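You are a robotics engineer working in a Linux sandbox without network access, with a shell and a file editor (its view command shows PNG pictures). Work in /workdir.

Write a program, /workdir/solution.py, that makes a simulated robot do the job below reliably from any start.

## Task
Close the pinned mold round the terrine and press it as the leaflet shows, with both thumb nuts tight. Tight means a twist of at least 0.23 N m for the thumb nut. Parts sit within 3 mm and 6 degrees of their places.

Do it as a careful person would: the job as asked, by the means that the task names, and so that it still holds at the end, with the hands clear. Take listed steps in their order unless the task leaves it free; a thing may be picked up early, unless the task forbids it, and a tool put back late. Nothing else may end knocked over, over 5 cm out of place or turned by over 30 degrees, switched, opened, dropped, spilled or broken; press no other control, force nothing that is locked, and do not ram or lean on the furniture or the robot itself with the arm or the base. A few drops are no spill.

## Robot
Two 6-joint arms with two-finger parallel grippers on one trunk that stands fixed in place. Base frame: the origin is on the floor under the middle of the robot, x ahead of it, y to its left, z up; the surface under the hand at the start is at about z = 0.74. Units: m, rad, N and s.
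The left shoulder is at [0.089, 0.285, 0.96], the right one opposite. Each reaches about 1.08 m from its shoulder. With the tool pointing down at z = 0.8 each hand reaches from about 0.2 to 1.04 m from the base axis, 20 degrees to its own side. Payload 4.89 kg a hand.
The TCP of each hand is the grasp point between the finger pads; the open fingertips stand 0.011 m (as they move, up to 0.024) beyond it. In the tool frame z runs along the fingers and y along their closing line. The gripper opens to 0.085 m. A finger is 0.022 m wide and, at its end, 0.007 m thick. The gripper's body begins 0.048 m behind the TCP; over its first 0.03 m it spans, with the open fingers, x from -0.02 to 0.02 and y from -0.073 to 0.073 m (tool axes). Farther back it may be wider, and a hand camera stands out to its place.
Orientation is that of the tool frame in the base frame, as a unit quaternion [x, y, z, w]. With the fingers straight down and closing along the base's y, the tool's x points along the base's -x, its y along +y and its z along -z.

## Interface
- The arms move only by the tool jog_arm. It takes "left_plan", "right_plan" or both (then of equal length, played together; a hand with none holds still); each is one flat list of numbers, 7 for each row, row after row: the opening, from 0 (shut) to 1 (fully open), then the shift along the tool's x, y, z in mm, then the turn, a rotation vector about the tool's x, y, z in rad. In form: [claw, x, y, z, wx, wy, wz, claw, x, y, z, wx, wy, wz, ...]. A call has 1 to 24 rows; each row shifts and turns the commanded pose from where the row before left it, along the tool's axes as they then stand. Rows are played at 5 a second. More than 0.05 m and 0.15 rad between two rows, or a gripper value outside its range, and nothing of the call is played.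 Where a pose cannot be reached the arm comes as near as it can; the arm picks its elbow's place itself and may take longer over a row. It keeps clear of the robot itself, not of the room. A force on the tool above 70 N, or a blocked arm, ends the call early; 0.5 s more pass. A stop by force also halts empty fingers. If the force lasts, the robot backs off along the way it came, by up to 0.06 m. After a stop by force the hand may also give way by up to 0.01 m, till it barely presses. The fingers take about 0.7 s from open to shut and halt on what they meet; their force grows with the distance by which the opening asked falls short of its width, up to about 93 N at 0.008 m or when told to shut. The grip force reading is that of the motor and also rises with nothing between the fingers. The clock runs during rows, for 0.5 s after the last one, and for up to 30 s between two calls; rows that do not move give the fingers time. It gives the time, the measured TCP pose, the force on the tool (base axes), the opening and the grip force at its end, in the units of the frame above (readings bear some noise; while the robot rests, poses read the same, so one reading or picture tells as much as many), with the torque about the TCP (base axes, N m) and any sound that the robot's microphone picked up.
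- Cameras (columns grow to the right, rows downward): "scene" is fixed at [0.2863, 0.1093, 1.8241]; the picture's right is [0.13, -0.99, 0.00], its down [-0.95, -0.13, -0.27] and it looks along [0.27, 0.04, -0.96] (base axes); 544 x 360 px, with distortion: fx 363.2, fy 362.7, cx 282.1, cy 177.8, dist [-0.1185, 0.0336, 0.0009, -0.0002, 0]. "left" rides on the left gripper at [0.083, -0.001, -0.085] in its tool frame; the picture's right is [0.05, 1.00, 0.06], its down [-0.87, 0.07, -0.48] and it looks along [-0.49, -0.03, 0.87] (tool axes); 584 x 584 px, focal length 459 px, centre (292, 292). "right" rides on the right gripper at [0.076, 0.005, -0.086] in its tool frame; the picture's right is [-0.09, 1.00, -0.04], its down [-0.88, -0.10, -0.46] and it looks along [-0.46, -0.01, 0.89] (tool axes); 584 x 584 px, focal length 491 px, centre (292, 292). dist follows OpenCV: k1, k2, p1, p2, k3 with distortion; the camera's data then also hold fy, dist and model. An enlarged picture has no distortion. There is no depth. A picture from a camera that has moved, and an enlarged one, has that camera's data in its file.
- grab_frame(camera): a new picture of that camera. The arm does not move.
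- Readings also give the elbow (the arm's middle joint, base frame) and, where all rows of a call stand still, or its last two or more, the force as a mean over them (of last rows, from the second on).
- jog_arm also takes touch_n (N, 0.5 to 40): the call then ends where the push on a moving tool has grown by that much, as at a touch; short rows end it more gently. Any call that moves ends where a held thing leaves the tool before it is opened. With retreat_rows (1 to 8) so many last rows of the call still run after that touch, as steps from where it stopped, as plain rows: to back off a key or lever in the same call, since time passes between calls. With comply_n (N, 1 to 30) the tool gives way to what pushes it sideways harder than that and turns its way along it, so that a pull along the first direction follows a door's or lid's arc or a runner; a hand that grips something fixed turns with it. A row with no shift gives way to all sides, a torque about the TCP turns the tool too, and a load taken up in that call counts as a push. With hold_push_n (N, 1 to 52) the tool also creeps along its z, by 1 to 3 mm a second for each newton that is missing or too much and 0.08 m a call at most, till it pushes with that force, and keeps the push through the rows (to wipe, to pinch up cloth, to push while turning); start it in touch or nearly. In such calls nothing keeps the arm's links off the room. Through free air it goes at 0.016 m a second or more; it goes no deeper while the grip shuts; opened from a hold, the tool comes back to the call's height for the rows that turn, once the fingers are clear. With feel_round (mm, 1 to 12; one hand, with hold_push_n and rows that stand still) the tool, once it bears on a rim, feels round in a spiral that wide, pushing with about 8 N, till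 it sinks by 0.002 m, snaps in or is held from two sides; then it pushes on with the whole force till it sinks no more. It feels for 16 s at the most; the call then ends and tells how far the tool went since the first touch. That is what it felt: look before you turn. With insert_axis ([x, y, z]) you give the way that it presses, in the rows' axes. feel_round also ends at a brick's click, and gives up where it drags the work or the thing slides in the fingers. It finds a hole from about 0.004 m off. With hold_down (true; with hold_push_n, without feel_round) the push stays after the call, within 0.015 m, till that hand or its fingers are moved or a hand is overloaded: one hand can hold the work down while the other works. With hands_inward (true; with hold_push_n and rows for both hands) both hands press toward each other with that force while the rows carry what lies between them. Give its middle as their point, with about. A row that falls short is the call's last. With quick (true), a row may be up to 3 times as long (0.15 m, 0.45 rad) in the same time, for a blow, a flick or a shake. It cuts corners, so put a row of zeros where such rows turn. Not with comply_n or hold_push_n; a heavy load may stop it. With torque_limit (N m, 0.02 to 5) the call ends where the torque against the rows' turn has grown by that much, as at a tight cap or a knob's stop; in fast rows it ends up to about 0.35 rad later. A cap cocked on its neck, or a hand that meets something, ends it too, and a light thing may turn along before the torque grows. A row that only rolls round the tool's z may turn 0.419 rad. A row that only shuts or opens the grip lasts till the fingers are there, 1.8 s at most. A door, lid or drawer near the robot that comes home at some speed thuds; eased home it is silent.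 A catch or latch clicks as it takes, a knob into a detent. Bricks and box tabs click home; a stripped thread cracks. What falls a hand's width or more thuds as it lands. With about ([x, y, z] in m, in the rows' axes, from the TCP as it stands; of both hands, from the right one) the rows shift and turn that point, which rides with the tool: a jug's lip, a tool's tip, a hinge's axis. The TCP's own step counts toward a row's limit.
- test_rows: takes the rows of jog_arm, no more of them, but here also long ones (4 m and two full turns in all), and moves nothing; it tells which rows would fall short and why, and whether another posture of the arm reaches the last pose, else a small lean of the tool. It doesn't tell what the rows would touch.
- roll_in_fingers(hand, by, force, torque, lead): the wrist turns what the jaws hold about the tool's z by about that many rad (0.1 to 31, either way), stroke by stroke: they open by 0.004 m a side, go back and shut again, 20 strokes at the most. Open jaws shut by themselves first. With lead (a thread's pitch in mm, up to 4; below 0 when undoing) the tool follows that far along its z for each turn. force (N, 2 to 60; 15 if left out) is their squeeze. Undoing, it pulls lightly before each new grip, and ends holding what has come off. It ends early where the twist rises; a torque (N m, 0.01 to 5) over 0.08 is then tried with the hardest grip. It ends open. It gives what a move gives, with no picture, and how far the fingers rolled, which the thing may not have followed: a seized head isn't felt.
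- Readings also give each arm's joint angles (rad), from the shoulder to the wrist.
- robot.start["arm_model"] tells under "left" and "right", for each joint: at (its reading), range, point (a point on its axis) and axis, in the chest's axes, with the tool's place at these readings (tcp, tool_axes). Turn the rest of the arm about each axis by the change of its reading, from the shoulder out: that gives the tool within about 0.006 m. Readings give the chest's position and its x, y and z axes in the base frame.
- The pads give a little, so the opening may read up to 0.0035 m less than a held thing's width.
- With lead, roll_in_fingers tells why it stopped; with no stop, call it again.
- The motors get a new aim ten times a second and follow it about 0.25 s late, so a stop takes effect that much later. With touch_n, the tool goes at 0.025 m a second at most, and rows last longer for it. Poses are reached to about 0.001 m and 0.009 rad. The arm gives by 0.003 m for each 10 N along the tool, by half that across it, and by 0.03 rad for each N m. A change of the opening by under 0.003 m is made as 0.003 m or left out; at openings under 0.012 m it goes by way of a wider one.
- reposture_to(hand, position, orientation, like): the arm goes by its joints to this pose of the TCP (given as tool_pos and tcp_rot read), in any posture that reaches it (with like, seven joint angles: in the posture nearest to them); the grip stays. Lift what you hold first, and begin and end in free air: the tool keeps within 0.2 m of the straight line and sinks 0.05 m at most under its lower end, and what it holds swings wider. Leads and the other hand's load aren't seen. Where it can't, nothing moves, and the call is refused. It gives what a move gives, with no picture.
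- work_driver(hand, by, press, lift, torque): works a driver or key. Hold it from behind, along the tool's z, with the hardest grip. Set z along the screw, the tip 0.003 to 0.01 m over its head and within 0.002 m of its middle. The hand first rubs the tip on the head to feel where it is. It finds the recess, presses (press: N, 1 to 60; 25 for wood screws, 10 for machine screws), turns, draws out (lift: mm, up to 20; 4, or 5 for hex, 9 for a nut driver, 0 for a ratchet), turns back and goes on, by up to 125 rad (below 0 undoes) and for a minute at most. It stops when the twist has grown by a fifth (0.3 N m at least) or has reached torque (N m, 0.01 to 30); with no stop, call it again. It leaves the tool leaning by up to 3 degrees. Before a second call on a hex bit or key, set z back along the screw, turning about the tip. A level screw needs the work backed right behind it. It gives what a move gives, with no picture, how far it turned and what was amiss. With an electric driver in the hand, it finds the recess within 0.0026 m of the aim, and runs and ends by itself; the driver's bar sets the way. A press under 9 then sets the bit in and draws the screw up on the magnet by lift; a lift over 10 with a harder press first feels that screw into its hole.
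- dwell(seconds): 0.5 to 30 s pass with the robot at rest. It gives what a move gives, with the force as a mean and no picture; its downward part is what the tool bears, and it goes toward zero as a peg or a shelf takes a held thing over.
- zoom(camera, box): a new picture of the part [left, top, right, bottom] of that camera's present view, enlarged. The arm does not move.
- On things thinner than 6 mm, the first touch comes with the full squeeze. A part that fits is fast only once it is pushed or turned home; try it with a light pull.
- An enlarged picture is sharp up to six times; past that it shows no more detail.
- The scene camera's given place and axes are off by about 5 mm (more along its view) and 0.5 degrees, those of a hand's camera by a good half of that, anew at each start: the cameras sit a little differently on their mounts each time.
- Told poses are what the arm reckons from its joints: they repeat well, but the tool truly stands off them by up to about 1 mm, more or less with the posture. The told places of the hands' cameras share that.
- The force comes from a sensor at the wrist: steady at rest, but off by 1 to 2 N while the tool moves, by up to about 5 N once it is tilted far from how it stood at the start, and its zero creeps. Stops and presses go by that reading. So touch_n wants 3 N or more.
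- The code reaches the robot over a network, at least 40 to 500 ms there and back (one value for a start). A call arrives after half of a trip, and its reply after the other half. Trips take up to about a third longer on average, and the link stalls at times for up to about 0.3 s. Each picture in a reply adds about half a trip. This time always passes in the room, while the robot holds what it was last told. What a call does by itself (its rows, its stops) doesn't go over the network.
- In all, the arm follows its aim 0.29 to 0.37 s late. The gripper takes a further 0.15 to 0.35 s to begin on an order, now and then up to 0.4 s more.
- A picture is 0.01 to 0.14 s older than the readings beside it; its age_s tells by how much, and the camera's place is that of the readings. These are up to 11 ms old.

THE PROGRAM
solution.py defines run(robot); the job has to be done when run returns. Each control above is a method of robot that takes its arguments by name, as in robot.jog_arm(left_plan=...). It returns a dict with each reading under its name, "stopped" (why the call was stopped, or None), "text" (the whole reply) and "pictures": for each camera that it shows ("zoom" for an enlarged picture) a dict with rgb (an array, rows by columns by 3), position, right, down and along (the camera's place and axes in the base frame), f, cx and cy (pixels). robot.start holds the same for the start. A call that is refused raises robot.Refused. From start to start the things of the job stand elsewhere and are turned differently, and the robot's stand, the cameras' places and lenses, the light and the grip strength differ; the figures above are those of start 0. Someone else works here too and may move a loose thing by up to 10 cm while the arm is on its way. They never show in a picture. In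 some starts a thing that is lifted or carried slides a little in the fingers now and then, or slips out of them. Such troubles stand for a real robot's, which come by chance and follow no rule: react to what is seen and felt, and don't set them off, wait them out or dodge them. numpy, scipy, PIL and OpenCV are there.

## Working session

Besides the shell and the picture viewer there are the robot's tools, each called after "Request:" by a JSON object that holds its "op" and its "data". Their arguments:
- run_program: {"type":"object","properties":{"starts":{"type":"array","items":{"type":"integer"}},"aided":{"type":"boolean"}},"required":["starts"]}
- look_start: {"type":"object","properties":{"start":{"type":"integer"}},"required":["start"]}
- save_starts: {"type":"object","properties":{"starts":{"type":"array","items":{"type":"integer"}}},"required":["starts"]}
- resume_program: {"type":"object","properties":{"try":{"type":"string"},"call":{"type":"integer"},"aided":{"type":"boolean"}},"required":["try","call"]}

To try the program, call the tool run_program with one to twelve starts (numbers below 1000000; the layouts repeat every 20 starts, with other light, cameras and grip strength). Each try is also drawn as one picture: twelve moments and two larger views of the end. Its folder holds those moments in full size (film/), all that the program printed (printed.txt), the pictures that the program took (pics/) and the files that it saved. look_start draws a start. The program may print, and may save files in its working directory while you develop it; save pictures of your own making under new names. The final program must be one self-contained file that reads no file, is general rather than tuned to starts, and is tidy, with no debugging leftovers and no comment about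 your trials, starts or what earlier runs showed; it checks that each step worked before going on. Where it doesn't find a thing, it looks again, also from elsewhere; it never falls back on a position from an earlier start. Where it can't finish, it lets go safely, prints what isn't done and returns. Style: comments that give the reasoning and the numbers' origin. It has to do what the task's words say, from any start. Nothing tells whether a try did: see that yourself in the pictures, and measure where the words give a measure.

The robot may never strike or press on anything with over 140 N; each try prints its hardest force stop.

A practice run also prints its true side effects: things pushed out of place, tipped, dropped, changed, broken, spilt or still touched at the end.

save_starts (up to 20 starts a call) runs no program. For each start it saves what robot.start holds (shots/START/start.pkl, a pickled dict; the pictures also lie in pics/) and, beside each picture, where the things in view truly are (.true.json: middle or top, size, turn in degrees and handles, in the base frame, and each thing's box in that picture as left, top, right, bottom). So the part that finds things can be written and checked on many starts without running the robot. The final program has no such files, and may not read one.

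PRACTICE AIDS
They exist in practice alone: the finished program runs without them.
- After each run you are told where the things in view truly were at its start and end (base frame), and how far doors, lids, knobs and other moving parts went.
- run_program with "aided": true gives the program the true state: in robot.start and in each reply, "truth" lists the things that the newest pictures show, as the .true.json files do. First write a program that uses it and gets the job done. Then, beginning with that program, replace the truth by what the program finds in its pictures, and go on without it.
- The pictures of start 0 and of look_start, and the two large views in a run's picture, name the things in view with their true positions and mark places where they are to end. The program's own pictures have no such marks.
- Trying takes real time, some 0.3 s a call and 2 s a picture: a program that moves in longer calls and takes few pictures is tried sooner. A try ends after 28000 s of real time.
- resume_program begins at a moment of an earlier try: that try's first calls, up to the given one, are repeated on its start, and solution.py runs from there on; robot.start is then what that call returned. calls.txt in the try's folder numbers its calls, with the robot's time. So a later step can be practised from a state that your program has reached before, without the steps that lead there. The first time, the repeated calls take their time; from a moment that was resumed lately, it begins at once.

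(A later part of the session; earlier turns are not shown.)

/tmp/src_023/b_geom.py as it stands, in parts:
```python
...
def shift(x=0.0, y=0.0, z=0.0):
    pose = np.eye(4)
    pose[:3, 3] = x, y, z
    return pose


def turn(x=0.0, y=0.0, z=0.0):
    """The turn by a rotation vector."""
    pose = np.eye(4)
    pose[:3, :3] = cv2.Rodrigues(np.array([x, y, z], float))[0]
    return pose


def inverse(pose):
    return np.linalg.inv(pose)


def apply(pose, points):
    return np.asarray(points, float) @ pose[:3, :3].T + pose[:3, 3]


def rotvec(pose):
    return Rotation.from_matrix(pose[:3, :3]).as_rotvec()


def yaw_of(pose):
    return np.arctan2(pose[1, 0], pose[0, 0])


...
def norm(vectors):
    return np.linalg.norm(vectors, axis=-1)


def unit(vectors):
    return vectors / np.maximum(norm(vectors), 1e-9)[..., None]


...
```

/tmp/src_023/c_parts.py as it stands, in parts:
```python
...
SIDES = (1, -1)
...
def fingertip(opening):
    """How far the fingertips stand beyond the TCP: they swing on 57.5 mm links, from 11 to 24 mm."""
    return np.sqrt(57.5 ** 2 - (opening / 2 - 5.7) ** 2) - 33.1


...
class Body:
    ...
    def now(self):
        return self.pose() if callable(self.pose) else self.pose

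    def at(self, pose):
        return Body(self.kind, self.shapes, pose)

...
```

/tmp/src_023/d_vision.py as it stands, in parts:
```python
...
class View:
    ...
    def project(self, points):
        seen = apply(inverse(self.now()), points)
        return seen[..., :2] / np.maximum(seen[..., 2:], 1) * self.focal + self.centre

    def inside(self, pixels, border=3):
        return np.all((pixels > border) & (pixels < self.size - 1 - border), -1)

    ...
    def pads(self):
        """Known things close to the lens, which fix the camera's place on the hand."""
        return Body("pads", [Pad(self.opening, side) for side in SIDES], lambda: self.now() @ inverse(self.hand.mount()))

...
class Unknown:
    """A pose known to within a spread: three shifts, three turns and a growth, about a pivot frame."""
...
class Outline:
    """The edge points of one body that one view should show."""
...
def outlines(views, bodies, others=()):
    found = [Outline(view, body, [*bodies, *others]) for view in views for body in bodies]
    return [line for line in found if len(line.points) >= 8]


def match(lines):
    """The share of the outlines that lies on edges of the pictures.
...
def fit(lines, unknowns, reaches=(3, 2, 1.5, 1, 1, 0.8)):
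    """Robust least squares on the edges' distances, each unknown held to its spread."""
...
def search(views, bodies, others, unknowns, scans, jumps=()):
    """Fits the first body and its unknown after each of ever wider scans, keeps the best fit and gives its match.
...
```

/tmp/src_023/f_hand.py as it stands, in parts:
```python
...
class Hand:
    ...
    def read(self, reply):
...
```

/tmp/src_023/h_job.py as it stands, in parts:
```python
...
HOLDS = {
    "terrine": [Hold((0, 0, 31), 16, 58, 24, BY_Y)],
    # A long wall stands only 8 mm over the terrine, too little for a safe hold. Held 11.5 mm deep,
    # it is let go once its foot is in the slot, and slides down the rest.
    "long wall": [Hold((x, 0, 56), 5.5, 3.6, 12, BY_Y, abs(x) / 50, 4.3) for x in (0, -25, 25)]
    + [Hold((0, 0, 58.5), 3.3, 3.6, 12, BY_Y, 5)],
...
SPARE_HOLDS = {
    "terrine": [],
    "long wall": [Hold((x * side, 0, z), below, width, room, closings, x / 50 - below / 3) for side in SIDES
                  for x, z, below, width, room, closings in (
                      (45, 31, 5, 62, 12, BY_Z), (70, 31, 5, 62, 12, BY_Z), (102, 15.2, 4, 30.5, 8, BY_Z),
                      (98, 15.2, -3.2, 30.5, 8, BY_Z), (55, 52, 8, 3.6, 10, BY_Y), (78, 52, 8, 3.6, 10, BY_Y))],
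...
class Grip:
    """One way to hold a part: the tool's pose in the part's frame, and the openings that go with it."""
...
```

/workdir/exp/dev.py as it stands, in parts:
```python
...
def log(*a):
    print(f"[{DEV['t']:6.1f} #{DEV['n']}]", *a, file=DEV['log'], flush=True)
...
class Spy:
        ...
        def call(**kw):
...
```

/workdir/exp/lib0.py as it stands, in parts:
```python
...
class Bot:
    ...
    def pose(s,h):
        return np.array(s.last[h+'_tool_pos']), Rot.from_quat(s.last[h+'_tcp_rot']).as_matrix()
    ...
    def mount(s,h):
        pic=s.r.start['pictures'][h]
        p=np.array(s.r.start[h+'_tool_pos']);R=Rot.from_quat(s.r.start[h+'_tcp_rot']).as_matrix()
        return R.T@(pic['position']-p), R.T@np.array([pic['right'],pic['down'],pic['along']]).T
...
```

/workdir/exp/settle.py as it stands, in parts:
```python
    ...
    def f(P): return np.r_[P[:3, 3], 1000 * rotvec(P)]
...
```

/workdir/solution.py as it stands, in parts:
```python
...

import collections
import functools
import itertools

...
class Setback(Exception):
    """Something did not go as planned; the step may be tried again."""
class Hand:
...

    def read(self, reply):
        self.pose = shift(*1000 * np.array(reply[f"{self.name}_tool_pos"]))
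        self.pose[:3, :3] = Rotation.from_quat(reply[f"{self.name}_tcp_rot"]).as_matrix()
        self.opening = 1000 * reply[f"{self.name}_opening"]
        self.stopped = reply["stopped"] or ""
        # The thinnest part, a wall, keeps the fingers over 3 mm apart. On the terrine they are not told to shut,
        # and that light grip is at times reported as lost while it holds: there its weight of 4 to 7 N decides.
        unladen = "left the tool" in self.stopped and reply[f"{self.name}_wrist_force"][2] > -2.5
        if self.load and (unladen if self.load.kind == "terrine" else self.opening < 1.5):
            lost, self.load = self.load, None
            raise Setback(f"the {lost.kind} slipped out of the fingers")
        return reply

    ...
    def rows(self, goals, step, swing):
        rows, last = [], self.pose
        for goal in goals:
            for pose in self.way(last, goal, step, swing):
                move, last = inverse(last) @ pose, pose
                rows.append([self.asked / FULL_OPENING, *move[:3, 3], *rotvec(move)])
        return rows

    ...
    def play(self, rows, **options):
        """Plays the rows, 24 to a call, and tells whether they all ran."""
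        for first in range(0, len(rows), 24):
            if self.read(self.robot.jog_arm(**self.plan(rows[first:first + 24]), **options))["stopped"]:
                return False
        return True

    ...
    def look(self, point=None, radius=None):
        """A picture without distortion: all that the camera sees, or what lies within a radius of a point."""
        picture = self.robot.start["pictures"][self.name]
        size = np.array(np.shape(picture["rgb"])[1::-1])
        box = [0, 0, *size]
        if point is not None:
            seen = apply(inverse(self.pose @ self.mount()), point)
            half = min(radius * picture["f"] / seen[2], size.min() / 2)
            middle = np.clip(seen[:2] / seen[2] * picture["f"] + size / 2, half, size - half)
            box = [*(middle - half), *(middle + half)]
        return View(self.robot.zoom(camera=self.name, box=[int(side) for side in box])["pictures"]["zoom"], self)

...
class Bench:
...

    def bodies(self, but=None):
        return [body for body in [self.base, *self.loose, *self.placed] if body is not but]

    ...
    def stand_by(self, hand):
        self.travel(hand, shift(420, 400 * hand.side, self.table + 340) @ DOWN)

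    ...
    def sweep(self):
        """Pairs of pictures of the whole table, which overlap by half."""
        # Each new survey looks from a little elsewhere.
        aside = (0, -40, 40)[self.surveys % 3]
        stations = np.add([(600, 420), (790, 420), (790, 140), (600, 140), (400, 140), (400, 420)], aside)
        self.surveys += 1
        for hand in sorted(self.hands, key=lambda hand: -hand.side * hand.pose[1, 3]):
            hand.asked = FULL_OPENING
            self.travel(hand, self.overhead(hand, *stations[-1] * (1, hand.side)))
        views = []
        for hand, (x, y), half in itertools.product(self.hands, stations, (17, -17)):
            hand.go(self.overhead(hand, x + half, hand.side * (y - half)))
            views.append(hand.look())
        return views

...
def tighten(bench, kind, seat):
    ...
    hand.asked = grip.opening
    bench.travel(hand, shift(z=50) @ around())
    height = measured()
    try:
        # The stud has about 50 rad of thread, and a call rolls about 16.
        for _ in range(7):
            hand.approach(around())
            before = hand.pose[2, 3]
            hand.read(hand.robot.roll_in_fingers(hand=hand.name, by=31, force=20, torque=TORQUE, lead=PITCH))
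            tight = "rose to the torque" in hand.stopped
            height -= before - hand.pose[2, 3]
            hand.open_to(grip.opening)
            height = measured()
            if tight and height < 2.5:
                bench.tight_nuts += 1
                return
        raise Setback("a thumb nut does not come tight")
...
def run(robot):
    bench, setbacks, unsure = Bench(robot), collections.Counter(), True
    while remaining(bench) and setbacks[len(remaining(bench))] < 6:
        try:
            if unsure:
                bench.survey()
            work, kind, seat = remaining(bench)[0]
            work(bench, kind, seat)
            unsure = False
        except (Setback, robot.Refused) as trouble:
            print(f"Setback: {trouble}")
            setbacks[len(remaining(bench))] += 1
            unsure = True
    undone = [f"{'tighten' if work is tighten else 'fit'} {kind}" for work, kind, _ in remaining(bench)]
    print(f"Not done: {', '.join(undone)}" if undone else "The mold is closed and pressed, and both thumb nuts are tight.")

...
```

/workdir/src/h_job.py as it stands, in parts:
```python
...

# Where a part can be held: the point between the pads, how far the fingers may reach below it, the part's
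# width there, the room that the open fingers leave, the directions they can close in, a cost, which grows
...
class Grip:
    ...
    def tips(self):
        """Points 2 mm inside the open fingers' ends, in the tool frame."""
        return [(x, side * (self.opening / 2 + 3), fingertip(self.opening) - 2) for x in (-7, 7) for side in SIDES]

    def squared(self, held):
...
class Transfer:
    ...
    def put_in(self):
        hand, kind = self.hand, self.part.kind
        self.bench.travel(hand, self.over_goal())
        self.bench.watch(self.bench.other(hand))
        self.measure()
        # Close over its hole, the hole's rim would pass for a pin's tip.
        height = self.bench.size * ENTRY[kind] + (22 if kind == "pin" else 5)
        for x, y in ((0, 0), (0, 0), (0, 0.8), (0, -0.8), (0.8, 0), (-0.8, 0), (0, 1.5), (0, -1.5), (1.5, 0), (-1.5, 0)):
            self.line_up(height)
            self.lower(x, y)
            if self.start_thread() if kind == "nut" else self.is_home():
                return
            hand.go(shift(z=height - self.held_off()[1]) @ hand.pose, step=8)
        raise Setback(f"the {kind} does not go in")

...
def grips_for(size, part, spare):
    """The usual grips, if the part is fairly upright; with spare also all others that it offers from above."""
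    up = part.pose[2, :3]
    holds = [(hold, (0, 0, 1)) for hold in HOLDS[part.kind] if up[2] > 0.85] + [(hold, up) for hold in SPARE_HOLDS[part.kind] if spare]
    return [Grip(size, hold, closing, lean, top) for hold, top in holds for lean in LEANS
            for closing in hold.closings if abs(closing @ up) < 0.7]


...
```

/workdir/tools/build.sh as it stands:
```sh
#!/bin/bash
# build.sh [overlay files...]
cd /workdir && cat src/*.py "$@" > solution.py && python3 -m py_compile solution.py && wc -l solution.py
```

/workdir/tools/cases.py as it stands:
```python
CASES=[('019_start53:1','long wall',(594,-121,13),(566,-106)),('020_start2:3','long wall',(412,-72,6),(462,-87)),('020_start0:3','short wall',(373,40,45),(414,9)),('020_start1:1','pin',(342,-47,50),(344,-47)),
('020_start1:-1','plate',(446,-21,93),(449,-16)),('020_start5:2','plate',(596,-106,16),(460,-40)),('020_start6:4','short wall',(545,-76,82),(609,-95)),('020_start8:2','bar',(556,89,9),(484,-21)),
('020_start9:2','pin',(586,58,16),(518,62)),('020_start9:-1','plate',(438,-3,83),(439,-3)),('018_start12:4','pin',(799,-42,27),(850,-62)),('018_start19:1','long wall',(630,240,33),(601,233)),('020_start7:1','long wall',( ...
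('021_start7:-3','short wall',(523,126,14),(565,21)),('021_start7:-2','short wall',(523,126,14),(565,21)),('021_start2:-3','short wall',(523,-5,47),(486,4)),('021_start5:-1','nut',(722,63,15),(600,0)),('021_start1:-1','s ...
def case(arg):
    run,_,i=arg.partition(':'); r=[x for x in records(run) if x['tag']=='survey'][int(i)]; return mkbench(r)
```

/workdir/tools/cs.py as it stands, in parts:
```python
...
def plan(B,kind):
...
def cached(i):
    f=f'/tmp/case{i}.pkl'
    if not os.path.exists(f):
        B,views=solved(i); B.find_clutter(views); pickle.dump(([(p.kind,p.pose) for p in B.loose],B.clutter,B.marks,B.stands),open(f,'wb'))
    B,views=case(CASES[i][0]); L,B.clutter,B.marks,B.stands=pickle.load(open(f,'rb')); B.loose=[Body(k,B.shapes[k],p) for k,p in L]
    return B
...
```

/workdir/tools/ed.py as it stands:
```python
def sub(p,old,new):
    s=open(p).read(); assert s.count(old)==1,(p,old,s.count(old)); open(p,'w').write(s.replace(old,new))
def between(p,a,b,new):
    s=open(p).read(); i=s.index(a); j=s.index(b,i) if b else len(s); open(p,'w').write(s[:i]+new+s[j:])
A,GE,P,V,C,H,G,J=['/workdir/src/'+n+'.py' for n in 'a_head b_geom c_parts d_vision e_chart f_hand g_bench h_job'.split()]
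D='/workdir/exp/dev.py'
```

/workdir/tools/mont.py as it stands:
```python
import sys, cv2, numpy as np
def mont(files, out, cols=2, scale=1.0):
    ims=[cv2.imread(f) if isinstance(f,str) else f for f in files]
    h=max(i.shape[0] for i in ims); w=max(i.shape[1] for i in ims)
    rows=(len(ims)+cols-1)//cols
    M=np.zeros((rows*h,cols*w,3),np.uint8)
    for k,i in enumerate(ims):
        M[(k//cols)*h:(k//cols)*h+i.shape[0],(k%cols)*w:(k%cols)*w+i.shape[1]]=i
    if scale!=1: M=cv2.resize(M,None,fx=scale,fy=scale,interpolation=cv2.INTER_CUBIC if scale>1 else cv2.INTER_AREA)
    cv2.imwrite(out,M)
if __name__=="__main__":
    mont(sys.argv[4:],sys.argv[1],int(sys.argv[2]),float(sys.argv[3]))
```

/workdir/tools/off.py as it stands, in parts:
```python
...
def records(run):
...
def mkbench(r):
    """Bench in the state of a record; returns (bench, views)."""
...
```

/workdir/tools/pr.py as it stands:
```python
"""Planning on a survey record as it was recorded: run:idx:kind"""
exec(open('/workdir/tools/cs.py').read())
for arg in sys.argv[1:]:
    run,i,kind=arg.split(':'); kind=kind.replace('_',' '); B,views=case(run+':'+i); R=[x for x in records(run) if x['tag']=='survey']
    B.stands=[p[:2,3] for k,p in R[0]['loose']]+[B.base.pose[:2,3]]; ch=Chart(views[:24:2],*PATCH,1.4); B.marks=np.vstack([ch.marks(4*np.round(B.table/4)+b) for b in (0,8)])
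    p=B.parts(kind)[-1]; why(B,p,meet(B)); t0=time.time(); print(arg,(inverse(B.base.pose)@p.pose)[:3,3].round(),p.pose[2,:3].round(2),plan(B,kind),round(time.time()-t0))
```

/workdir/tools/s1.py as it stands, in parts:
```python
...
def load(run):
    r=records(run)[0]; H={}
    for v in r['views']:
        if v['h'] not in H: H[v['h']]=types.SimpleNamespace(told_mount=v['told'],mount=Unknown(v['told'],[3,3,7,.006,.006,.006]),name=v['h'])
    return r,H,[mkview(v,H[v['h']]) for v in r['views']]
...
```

```bash
cd /workdir && cat > tools/cal6.py <<'E'
exec(open('/workdir/tools/off.py').read())
for run in sys.argv[1:]:
    r=[x for x in records(run) if x['tag']=='cal'][0]
    for mode in ('as is','no pads','focal','focal nopads'):
        B,views=mkbench(r); mounts=[]
        F={h:Unknown(np.eye(4),[0,0,0,0,0,0,0.03 if 'focal' in mode else 0]) for h in B.hands}
        for h in B.hands:
            d=inverse(h.told_mount)@h.mount(); h.mount=Unknown(h.told_mount,[3,3,7,.006,.006,.006]); h.mount.offset[:6]=[*d[:3,3],*rotvec(d)]; mounts.append(h.mount)
        for v in views:
            e=inverse(shift(z=450))@v.error()@shift(z=450); v.error=Unknown(np.eye(4),[1]*3+[1/600]*3,shift(z=450)); v.error.offset[:6]=[*e[:3,3],*rotvec(e)]
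            def proj(points,v=v):
                seen=apply(inverse(v.now()),points); return seen[...,:2]/np.maximum(seen[...,2:],1)*v.focal*(1+F[v.hand].offset[6])+v.centre
            v.project=proj
        base=Unknown(shift(*B.base.pose[:3,3])@turn(z=yaw_of(B.base.pose)),[10,10,10,.001,.001,.1,.03])
        for play in (3,1,.4):
            for v in views: v.error.spread[:6]=[play]*3+[play/600]*3
            lines=outlines(views,[B.base.at(base)])+([] if 'pads' in mode else [Outline(v,v.pads(),[]) for v in views[:4]])
            fit(lines,[base,*mounts,*F.values(),*(v.error for v in views)],(2,1.5,1,.8))
        print(run,mode,'F',[round(f.offset[6],4) for f in F.values()],'m',[round(match([l]),2) for l in lines])
        print('   mounts',*[(m.offset[:6]*[1,1,1,1e3,1e3,1e3]).round(1) for m in mounts],'err',[round(norm(v.error.offset[:3]),1) for v in views],[round(1e3*norm(v.error.offset[3:6]),1) for v in views])
E
python3 tools/cal6.py 023_start62 023_start63 2>&1 | sed 's/np.float64//g'
```

```text
023_start62 as is F [(0.0), (0.0)] m [0.68, 0.69, 0.85, 0.82, 0.77, 0.65, 0.9, 0.83, 0.93, 0.91]
   mounts [ 0.1 -2.   0.6  3.4  1.8 -7.2] [ 0.8  2.4 -0.2 -0.1  1.4 -5.3] err [(3.4), (0.4), (1.5), (1.2), (1.1), (2.3)] [(0.5), (0.6), (0.3), (0.1), (0.5), (1.2)]
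023_start62 no pads F [(0.0), (0.0)] m [0.67, 0.68, 0.85, 0.82, 0.77, 0.66]
   mounts [ 1.4 -5.4  7.3 -1.2 -0.7 -5.8] [-0.3  1.8  6.3  0.5  3.1 -4.2] err [(2.5), (1.0), (1.8), (1.1), (1.6), (1.4)] [(0.6), (0.5), (0.2), (0.2), (0.3), (0.5)]
023_start62 focal F [(0.0173), (0.0164)] m [0.69, 0.69, 0.85, 0.82, 0.77, 0.65, 0.89, 0.8, 0.91, 0.89]
   mounts [ 0.2 -2.  -1.4  4.4  1.3 -6.2] [ 0.9  2.6 -2.   1.4  0.9 -4.8] err [(2.9), (0.7), (1.7), (1.1), (1.4), (1.7)] [(0.6), (0.5), (0.3), (0.1), (0.4), (0.9)]
023_start62 focal nopads F [(0.0229), (0.0048)] m [0.68, 0.69, 0.85, 0.82, 0.77, 0.66]
   mounts [ 1.8 -4.  -1.9  1.5 -1.7 -5.2] [-0.1  2.1  4.9  1.1  2.7 -3.9] err [(2.4), (1.1), (1.9), (1.1), (1.6), (1.3)] [(0.6), (0.5), (0.2), (0.2), (0.3), (0.5)]
023_start63 as is F [(0.0), (0.0)] m [0.82, 0.8, 0.8, 0.77, 0.82, 0.75, 0.94, 0.92, 0.95, 0.95]
   mounts [ 1.4 -0.4 -1.  -0.9  3.4  7. ] [ 0.1 -0.5 -5.4  3.8 -6.5  4.7] err [(0.8), (0.8), (0.5), (0.5), (0.4), (0.4)] [(0.2), (0.2), (0.1), (0.2), (0.4), (0.1)]
023_start63 no pads F [(0.0), (0.0)] m [0.82, 0.8, 0.8, 0.77, 0.82, 0.75]
   mounts [ 2.2 -0.2  0.4 -0.7  2.2  6.1] [-1.   0.4 -3.8  5.2 -4.6  4. ] err [(0.8), (0.7), (0.6), (0.4), (0.4), (0.2)] [(0.2), (0.2), (0.1), (0.2), (0.4), (0.1)]
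023_start63 focal F [(0.0018), (0.0025)] m [0.82, 0.8, 0.8, 0.77, 0.81, 0.75, 0.94, 0.92, 0.95, 0.95]
   mounts [ 1.4 -0.4 -1.2 -0.8  3.4  6.9] [ 0.1 -0.5 -5.7  3.9 -6.5  4.6] err [(0.7), (0.8), (0.5), (0.5), (0.4), (0.4)] [(0.2), (0.2), (0.1), (0.2), (0.5), (0.1)]
023_start63 focal nopads F [(0.0044), (-0.0006)] m [0.82, 0.8, 0.8, 0.77, 0.82, 0.75]
   mounts [ 2.1  0.1 -1.4 -0.2  2.3  6.1] [-1.   0.3 -3.3  5.  -4.5  4. ] err [(0.8), (0.7), (0.6), (0.4), (0.4), (0.3)] [(0.2), (0.2), (0.1), (0.2), (0.4), (0.1)]
```

```bash
cd /workdir && python3 - <<'E'
exec(open('tools/ed.py').read())
sub(J,'''        """Points 2 mm inside the open fingers' ends, in the tool frame."""
        return [(x, side * (self.opening / 2 + 3), fingertip(self.opening) - 2) for x in (-7, 7) for side in SIDES]
''','''        """Points just inside the open fingers' ends and up their edges, in the tool frame."""
        return [(edge * x, side * (self.opening / 2 + 3), fingertip(self.opening) - back)
                for x, back in ((7, 2), (10.5, 5), (10.5, 20), (10.5, 35)) for edge in SIDES for side in SIDES]
''')
sub(J,'''        for x, y in ((0, 0), (0, 0), (0, 0.8), (0, -0.8), (0.8, 0), (-0.8, 0), (0, 1.5), (0, -1.5), (1.5, 0), (-1.5, 0)):
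''','''        for x, y in ASIDES:
''')
sub(J,'''# Where a part can be held: the point''','''# A part that catches is tried again, ever farther aside, in steps of about its play.
ASIDES = [(0, 0)] * 2 + [(far * x, far * y) for far in (0.8, 1.6, 2.6) for x, y in ((0, 1), (0, -1), (1, 0), (-1, 0))]

# Where a part can be held: the point''')
E
python3 - <<'E'
import re
for l in open('/workdir/runs/023_start62/log.txt'):
    if re.search('CHOOSE|SURVEY|SETBACK',l): print(l[:130].rstrip())
E
```

```text
[  95.2 #65] SURVEY 16 loose 2973 clutter cpu 66 bar[ 787. -136.    2.] rack[ 872. -138.    1.] plate[ 823. -516.    1.] terri[ 55
[  95.2 #65] CHOOSE terrine [ 554. -378.  747.] right lean 0 at [ 0.  0. 34.] goal [ 0.  0. 15.]
[ 165.1 #86] CHOOSE long wall [562. 188. 745.] left lean 0 at [ 0.  0. 73.] goal [ 0. 33. 10.]
[ 179.8 #93] SETBACK the long wall slipped out of the fingers
[ 256.7 #155] SURVEY 14 loose 3006 clutter cpu 128 bar[ 788. -134.   -2.] rack[ 871. -138.    1.] plate[ 824. -515.    1.] long [5
[ 293.5 #157] CHOOSE long wall [711. 178. 745.] left lean 0 at [ 0.  0. 73.] goal [ 0. 33. 10.]
[ 330.9 #180] CHOOSE long wall [562. 190. 745.] left lean 0 at [ 0.  0. 73.] goal [ -0. -33.  10.]
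[ 381.2 #206] CHOOSE short wall [733.  -4. 742.] right lean 10 at [ 3. 32. 70.] goal [93.  0. 10.]
[ 480.1 #277] SURVEY 12 loose 3144 clutter cpu 41 bar[ 788. -135.    1.] rack[ 871. -138.    1.] plate[ 823. -516.    2.] short[99
[ 517.4 #279] CHOOSE short wall [990. 101. 743.] left lean 20 at [  8. -32.  63.] goal [274. -20.   0.]
[ 529.9 #285] SETBACK the left hand met something on its way
[ 610.4 #347] SURVEY 12 loose 3000 clutter cpu 107 bar[ 788. -135.    0.] rack[ 873. -137.    0.] plate[ 824. -515.    1.] pin[ 84
[ 711.5 #406] SURVEY 12 loose 2811 clutter cpu 111 bar[ 788. -136.   -1.] rack[ 872. -137.    1.] plate[ 824. -515.    1.] pin[ 84
[ 748.4 #408] CHOOSE short wall [990. 101. 744.] left lean 20 at [  8. -32.  63.] goal [296. -42.   0.]
[ 762.2 #414] SETBACK the left hand met something on its way
[ 848.5 #479] SURVEY 12 loose 3184 clutter cpu 107 bar[ 788. -135.    0.] rack[ 873. -137.   -3.] plate[ 823. -516.    1.] pin[ 84
[ 947.2 #538] SURVEY 12 loose 3093 clutter cpu 114 bar[ 788. -135.   -1.] rack[ 873. -137.   -5.] plate[ 823. -516.    1.] pin[ 84
[ 984.0 #540] CHOOSE short wall [990. 101. 744.] left lean 32 at [ 13. -32.  63.] goal [274. -19.   0.]
[ 998.1 #546] SETBACK the left hand met something on its way
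[1074.8 #608] SURVEY 12 loose 3017 clutter cpu 126 bar[ 788. -136.   -2.] rack[ 871. -138.    3.] plate[ 824. -515.    1.] pin[ 84
[1170.8 #667] SURVEY 12 loose 3144 clutter cpu 117 bar[ 788. -135.    0.] rack[ 871. -138.    3.] plate[ 823. -515.    2.] pin[ 84
[1207.7 #669] CHOOSE short wall [990. 101. 744.] left lean 20 at [ 13. -32.  71.] goal [274. -20.   0.]
[1244.0 #684] CHOOSE short wall [579. 168. 745.] left lean 10 at [ 3. 32. 70.] goal [-93.   0.  10.]
[1312.0 #715] CHOOSE pin [ 864. -153.  748.] right lean 0 at [ 0.  0. 91.] goal [93. 33.  4.]
[1381.4 #747] CHOOSE pin [ 841. -186.  752.] right lean 0 at [ 0.  0. 91.] goal [-93. -33.   4.]
[1419.4 #767] CHOOSE pin [ 883. -120.  749.] right lean 0 at [ 0.  0. 91.] goal [ 93. -33.   4.]
[1462.9 #790] CHOOSE pin [900. -89. 752.] right lean 10 at [ 0.  3. 92.] goal [-93.  33.   4.]
[1501.3 #810] CHOOSE plate [ 823. -515.  747.] right lean 0 at [ 0.  0. 42.] goal [ 0.  0. 61.]
[1540.6 #830] CHOOSE bar [ 788. -135.  745.] right lean 0 at [ 0.  0. 26.] goal [ 0.  0. 98.]
[1607.7 #867] CHOOSE spacer [745. 104. 744.] left lean 0 at [ 0.  0. 26.] goal [122.   0. 110.]
[1691.4 #929] SETBACK the spacer does not go in
[1786.1 #996] SURVEY 5 loose 3176 clutter cpu 35 rack[ 872. -137.    0.] nut[ 651. -172.    2.] nut[744. 151.  -1.] space[ 707. -1
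[1823.0 #998] CHOOSE spacer [746. 104. 744.] left lean 0 at [ 0.  0. 26.] goal [122.   0. 110.]
[1861.5 #1020] CHOOSE spacer [ 707. -136.  748.] right lean 0 at [ 0.  0. 26.] goal [-122.    0.  110.]
[1894.8 #1041] CHOOSE nut [ 651. -172.  747.] right lean 0 at [ 0.  0. 26.] goal [122.   0. 121.]
[1945.2 #1068] CHOOSE nut [744. 151. 744.] left lean 0 at [ 0.  0. 26.] goal [-122.    0.  121.]
```

```bash
cd /workdir && python3 - <<'E'
exec(open('tools/ed.py').read())
sub(J,'''    """The usual grips, if the part is fairly upright; with spare also all others that it offers from above."""
    up = part.pose[2, :3]
    holds = [(hold, (0, 0, 1)) for hold in HOLDS[part.kind] if up[2] > 0.85] + [(hold, up) for hold in SPARE_HOLDS[part.kind] if spare]
''','''    """The usual grips, if the part is fairly upright; with spare also, as second choices, all others that it offers from above."""
    up = part.pose[2, :3]
    holds = [(hold, (0, 0, 1)) for hold in HOLDS[part.kind] if up[2] > 0.85]
    holds += [(hold._replace(cost=hold.cost + 2), up) for hold in SPARE_HOLDS[part.kind] if spare]
''')
E
timeout 550 python3 tools/pr.py 023_start62:2:short_wall 023_start62:4:short_wall 2>&1 | cut -c1-250
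cat > tools/cc.py <<'E'
exec(open('/workdir/tools/cs.py').read())
for i in map(int,sys.argv[1:]):
    t0=time.time(); B=cached(i); print(i,CASES[i][1],plan(B,CASES[i][1]),round(time.time()-t0),flush=True)
E
ls /tmp/case*.pkl
```

```text
{('l', 'reach'): 96, ('l', 'ok'): 10, ('l', 'buried'): 4, ('l', 'crowd'): 2, ('r', 'reach'): 112}
023_start62:2:short_wall [ 310. -435.   -1.] [ 0. -0.  1.] detour 648 l20>20 at[  6 -32  52] c0 tilt 0 2
{('l', 'reach'): 96, ('l', 'ok'): 12, ('l', 'buried'): 4, ('r', 'reach'): 112}
023_start62:4:short_wall [ 310. -434.   -1.] [ 0. -0.  1.] detour 648 l20>20 at[  6 -32  52] c0 tilt 0 2ls: cannot access '/tmp/case*.pkl': No such file or directory
```

```bash
cd /workdir && (OMP_NUM_THREADS=1 python3 tools/cc.py 0 1 2 3 4 5 6 7 8 > /tmp/cc_a.txt 2>&1 & OMP_NUM_THREADS=1 python3 tools/cc.py 9 10 11 12 13 14 15 16 17 > /tmp/cc_b.txt 2>&1; wait); cat /tmp/cc_a.txt /tmp/cc_b.txt | cut -c1-200
```

```text
Still running in the background as job /tmp/bash_jobs.1000/0ee1197df031 (pid 10404).
```

```bash
cd /workdir && cat /tmp/cc_a.txt /tmp/cc_b.txt | cut -c1-200; cat > tools/cc_old.py <<'E'
exec(open('/workdir/tools/cs.py').read())
Grip.tips=lambda self:[(x, side * (self.opening / 2 + 3), fingertip(self.opening) - 2) for x in (-7, 7) for side in SIDES]
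for i in map(int,sys.argv[1:]):
    t0=time.time(); B=cached(i); print(i,CASES[i][1],plan(B,CASES[i][1]),round(time.time()-t0),flush=True)
E
echo OLD; timeout 500 python3 tools/cc_old.py $(seq 0 17) | cut -c1-200
```

```text
0 long wall give r13>90 at[-102    0   15] c0.3 then l0>0 at[ 0  0 56] c0 135
1 long wall give r32>90 at[94  0 15] c2 then l0>0 at[ 0  0 54] c0 124
2 short wall give l0>76 at[-10   0  15] c0 then r10>10 at[ 6 35 57] c0 124
3 pin seated 58
4 plate direct [447. -19.] r9>0 at[ 0  0 30] c0 97
5 plate give r41>90 at[-48  22   4] c0.7 then l0>0 at[ 0  0 27] c0 86
6 short wall give r4>84 at[ 0 34 46] c0 then l20>20 at[  6 -34  56] c0 116
7 bar give l0>90 at[84  0  6] c0 then r0>0 at[0 0 7] c0 137
8 pin direct [728.  22.] l1>0 at[ 0  0 78] c0 53
9 plate seated 105
10 pin give r32>85 at[ 0  0 32] c0.3 then l0>0 at[ 0  0 82] c0 59
11 long wall direct [655. 195.] l0>0 at[ 0  0 60] c2 133
12 long wall give l5>90 at[48  0 33] c0.3 then r0>0 at[ 0  0 59] c0 144
13 short wall give l16>87 at[-10   0  15] c0 then r10>10 at[  6 -35  57] c0 114
14 short wall detour 648 None 119
15 short wall give l2>90 at[ 0 33 45] c0 then r10>10 at[  6 -32  52] c0 246
16 nut detour 156 l0>4 at[0 0 8] c2 tilt 90 36
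17 spacer detour 54 l1>60 at[0 0 6] c0.3 tilt 90 38
OLD
0 long wall give r13>90 at[-102    0   15] c0.3 then l0>0 at[ 0  0 56] c0 1
1 long wall give r32>90 at[94  0 15] c2 then l0>0 at[ 0  0 54] c0 1
2 short wall give l0>76 at[-10   0  15] c0 then r10>10 at[ 6 35 57] c0 1
3 pin seated 1
4 plate direct [447. -19.] r9>0 at[ 0  0 30] c0 1
5 plate give r41>90 at[-48  22   4] c0.7 then l0>0 at[ 0  0 27] c0 1
6 short wall give r4>84 at[ 0 34 46] c0 then l20>20 at[  6 -34  56] c0 1
7 bar give l0>90 at[84  0  6] c0 then r0>0 at[0 0 7] c0 1
8 pin direct [728.  22.] l1>0 at[ 0  0 78] c0 2
9 plate seated 1
10 pin give r32>85 at[ 0  0 32] c0.3 then l0>0 at[ 0  0 82] c0 2
11 long wall direct [655. 195.] l0>0 at[ 0  0 60] c2 1
12 long wall give l5>90 at[48  0 33] c0.3 then r0>0 at[ 0  0 59] c0 1
13 short wall give l16>87 at[-10   0  15] c0 then r10>10 at[  6 -35  57] c0 1
14 short wall detour 648 None 3
15 short wall give l2>90 at[ 0 33 45] c0 then r10>10 at[  6 -32  52] c0 1
16 nut detour 156 l0>4 at[0 0 8] c2 tilt 90 2
17 spacer detour 54 l1>60 at[0 0 6] c0.3 tilt 90 4
```

```bash
cd /workdir; python3 - <<'E'
exec(open('tools/ed.py').read())
sub(H,'''    def read(self, reply):
''','''    def call(self, control, **arguments):
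        try:
            return getattr(self.robot, control)(**arguments)
        except self.robot.Refused as refusal:
            raise Setback(f"the robot refused a call: {refusal}") from refusal

    def read(self, reply):
''')
sub(H,'self.robot.jog_arm(**self.plan(rows[first:first + 24]), **options)','self.call("jog_arm", **self.plan(rows[first:first + 24]), **options)')
sub(H,'self.robot.zoom(camera=','self.call("zoom", camera=')
sub(J,'hand.robot.roll_in_fingers(hand=','hand.call("roll_in_fingers", hand=')
sub(J,'except (Setback, robot.Refused) as trouble:','except Setback as trouble:')
sub(J,'''    undone = [f"''','''    with contextlib.suppress(Setback):
        for hand in bench.outer_first():
            bench.stand_by(hand)
    undone = [f"''')
sub(A,'import collections\n','import collections\nimport contextlib\n')
sub(G,'''        for hand in sorted(self.hands, key=lambda hand: -hand.side * hand.pose[1, 3]):
''','''        for hand in self.outer_first():
''')
sub(G,'''    def bodies(self, but=None):
''','''    def outer_first(self):
        """The order in which the hands get to their own sides without meeting."""
        return sorted(self.hands, key=lambda hand: -hand.side * hand.pose[1, 3])

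    def bodies(self, but=None):
''')
E
tools/build.sh && python3 -m pyflakes solution.py; awk 'length>125' solution.py | wc -l; awk '{print length}' solution.py | sort -n | tail -3; ls v | head -50; ls shots
```

```text
1703 solution.py
12
130
131
132
a.png
b.png
r151.png
r219.png
r243.png
r246.png
r79.png
0
1
10
11
12
13
14
15
16
17
18
19
2
3
4
5
6
7
8
9
python3.13: No module named pyflakes
```

```bash
cd /workdir && ls shots/3 shots/3/pics; python3 - <<'E'
import json,glob
f=glob.glob('/workdir/shots/3/**/*scene*.true.json',recursive=True)[0]
j=json.load(open(f)); L=j if isinstance(j,list) else j.get('things',j)
for t in L:
    if 'leaf' in json.dumps(t): print(t)
print([t['name'] for t in L])
E
```

```text
shots/3:
pics
start.pkl

shots/3/pics:
000_left.json
000_left.png
000_left.true.json
000_right.json
000_right.png
000_right.true.json
000_scene.json
000_scene.png
000_scene.true.json
['terrine press base', 'pork terrine', 'long mold wall', 'long mold wall', 'short mold wall', 'short mold wall', 'mold pin', 'mold pin', 'mold pin', 'mold pin', 'pressing plate', 'press bar', 'press spacer', 'press spacer', 'thumb nut', 'thumb nut']
```

```bash
cd /workdir && cat > tools/leaf.py <<'E'
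exec(open('/workdir/tools/off.py').read())
ims=[]
for run in sys.argv[1:]:
    r=[x for x in records(run) if x['tag']=='survey'][0]; B,views=mkbench(r); P=B.clutter[(B.clutter[:,2]>B.table+30)&(B.clutter[:,0]>300)]
    n=KDTree(P).query_ball_point(P,90,return_length=True); c=P[n.argmax()]; Q=P[norm(P-c)<170]; c=Q.mean(0)
    for _ in range(3):
        nrm=np.linalg.svd(Q-c)[2][2]; Q=Q[np.abs((Q-c)@nrm)<np.percentile(np.abs((Q-c)@nrm),80)]; c=Q.mean(0)
    nrm*=np.sign(nrm[2]); right=unit(np.cross([0,0,1],nrm)); up=np.cross(nrm,right)
    u,w=np.meshgrid(np.linspace(-170,170,480),np.linspace(135,-135,380)); G=c+u[...,None]*right+w[...,None]*up
    v=max(views[:24],key=lambda v:(v.inside(v.project(Q))&(v.project(Q)[:,1]<400)).mean()*(unit(v.now()[:3,3]-c)@nrm))
    ims.append(cv2.remap(v.rgb[...,::-1],v.project(G).astype(np.float32),None,cv2.INTER_CUBIC))
cv2.imwrite('/workdir/v/a.png',np.vstack([np.hstack(ims[i:i+4]) for i in range(0,len(ims),4)]))
E
python3 tools/leaf.py 023_start{56,60,61,62,63,64,65,73}
```

```text
(no output)
```

View /workdir/v/a.png

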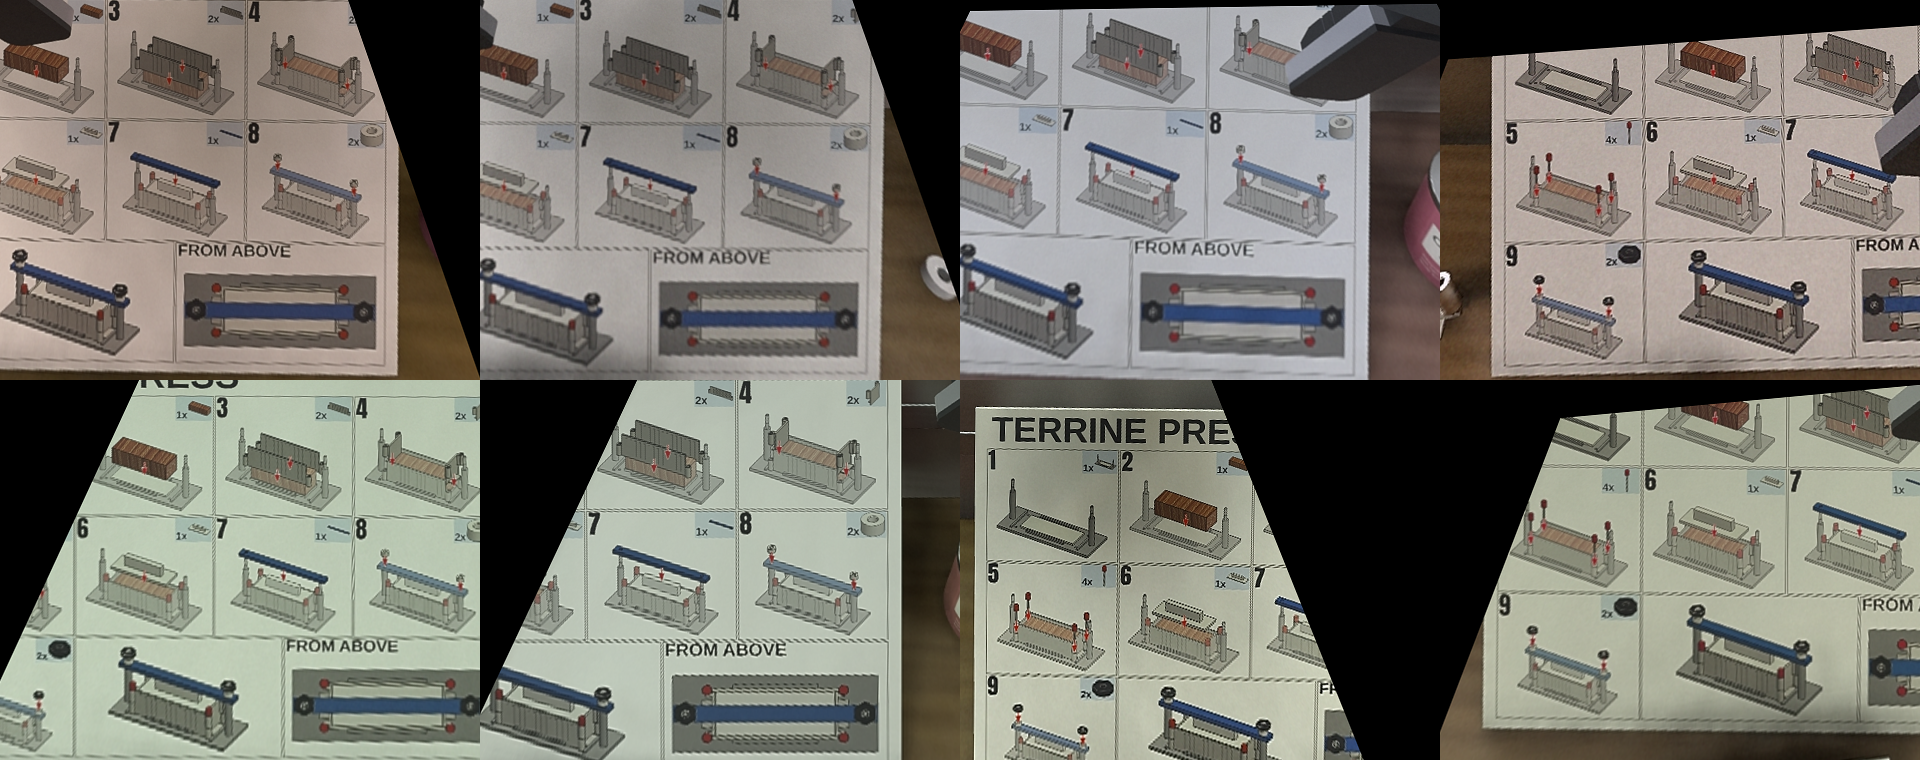

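```bash
cd /workdir && tools/build.sh exp/dev.py
```

```text
1819 solution.py
```

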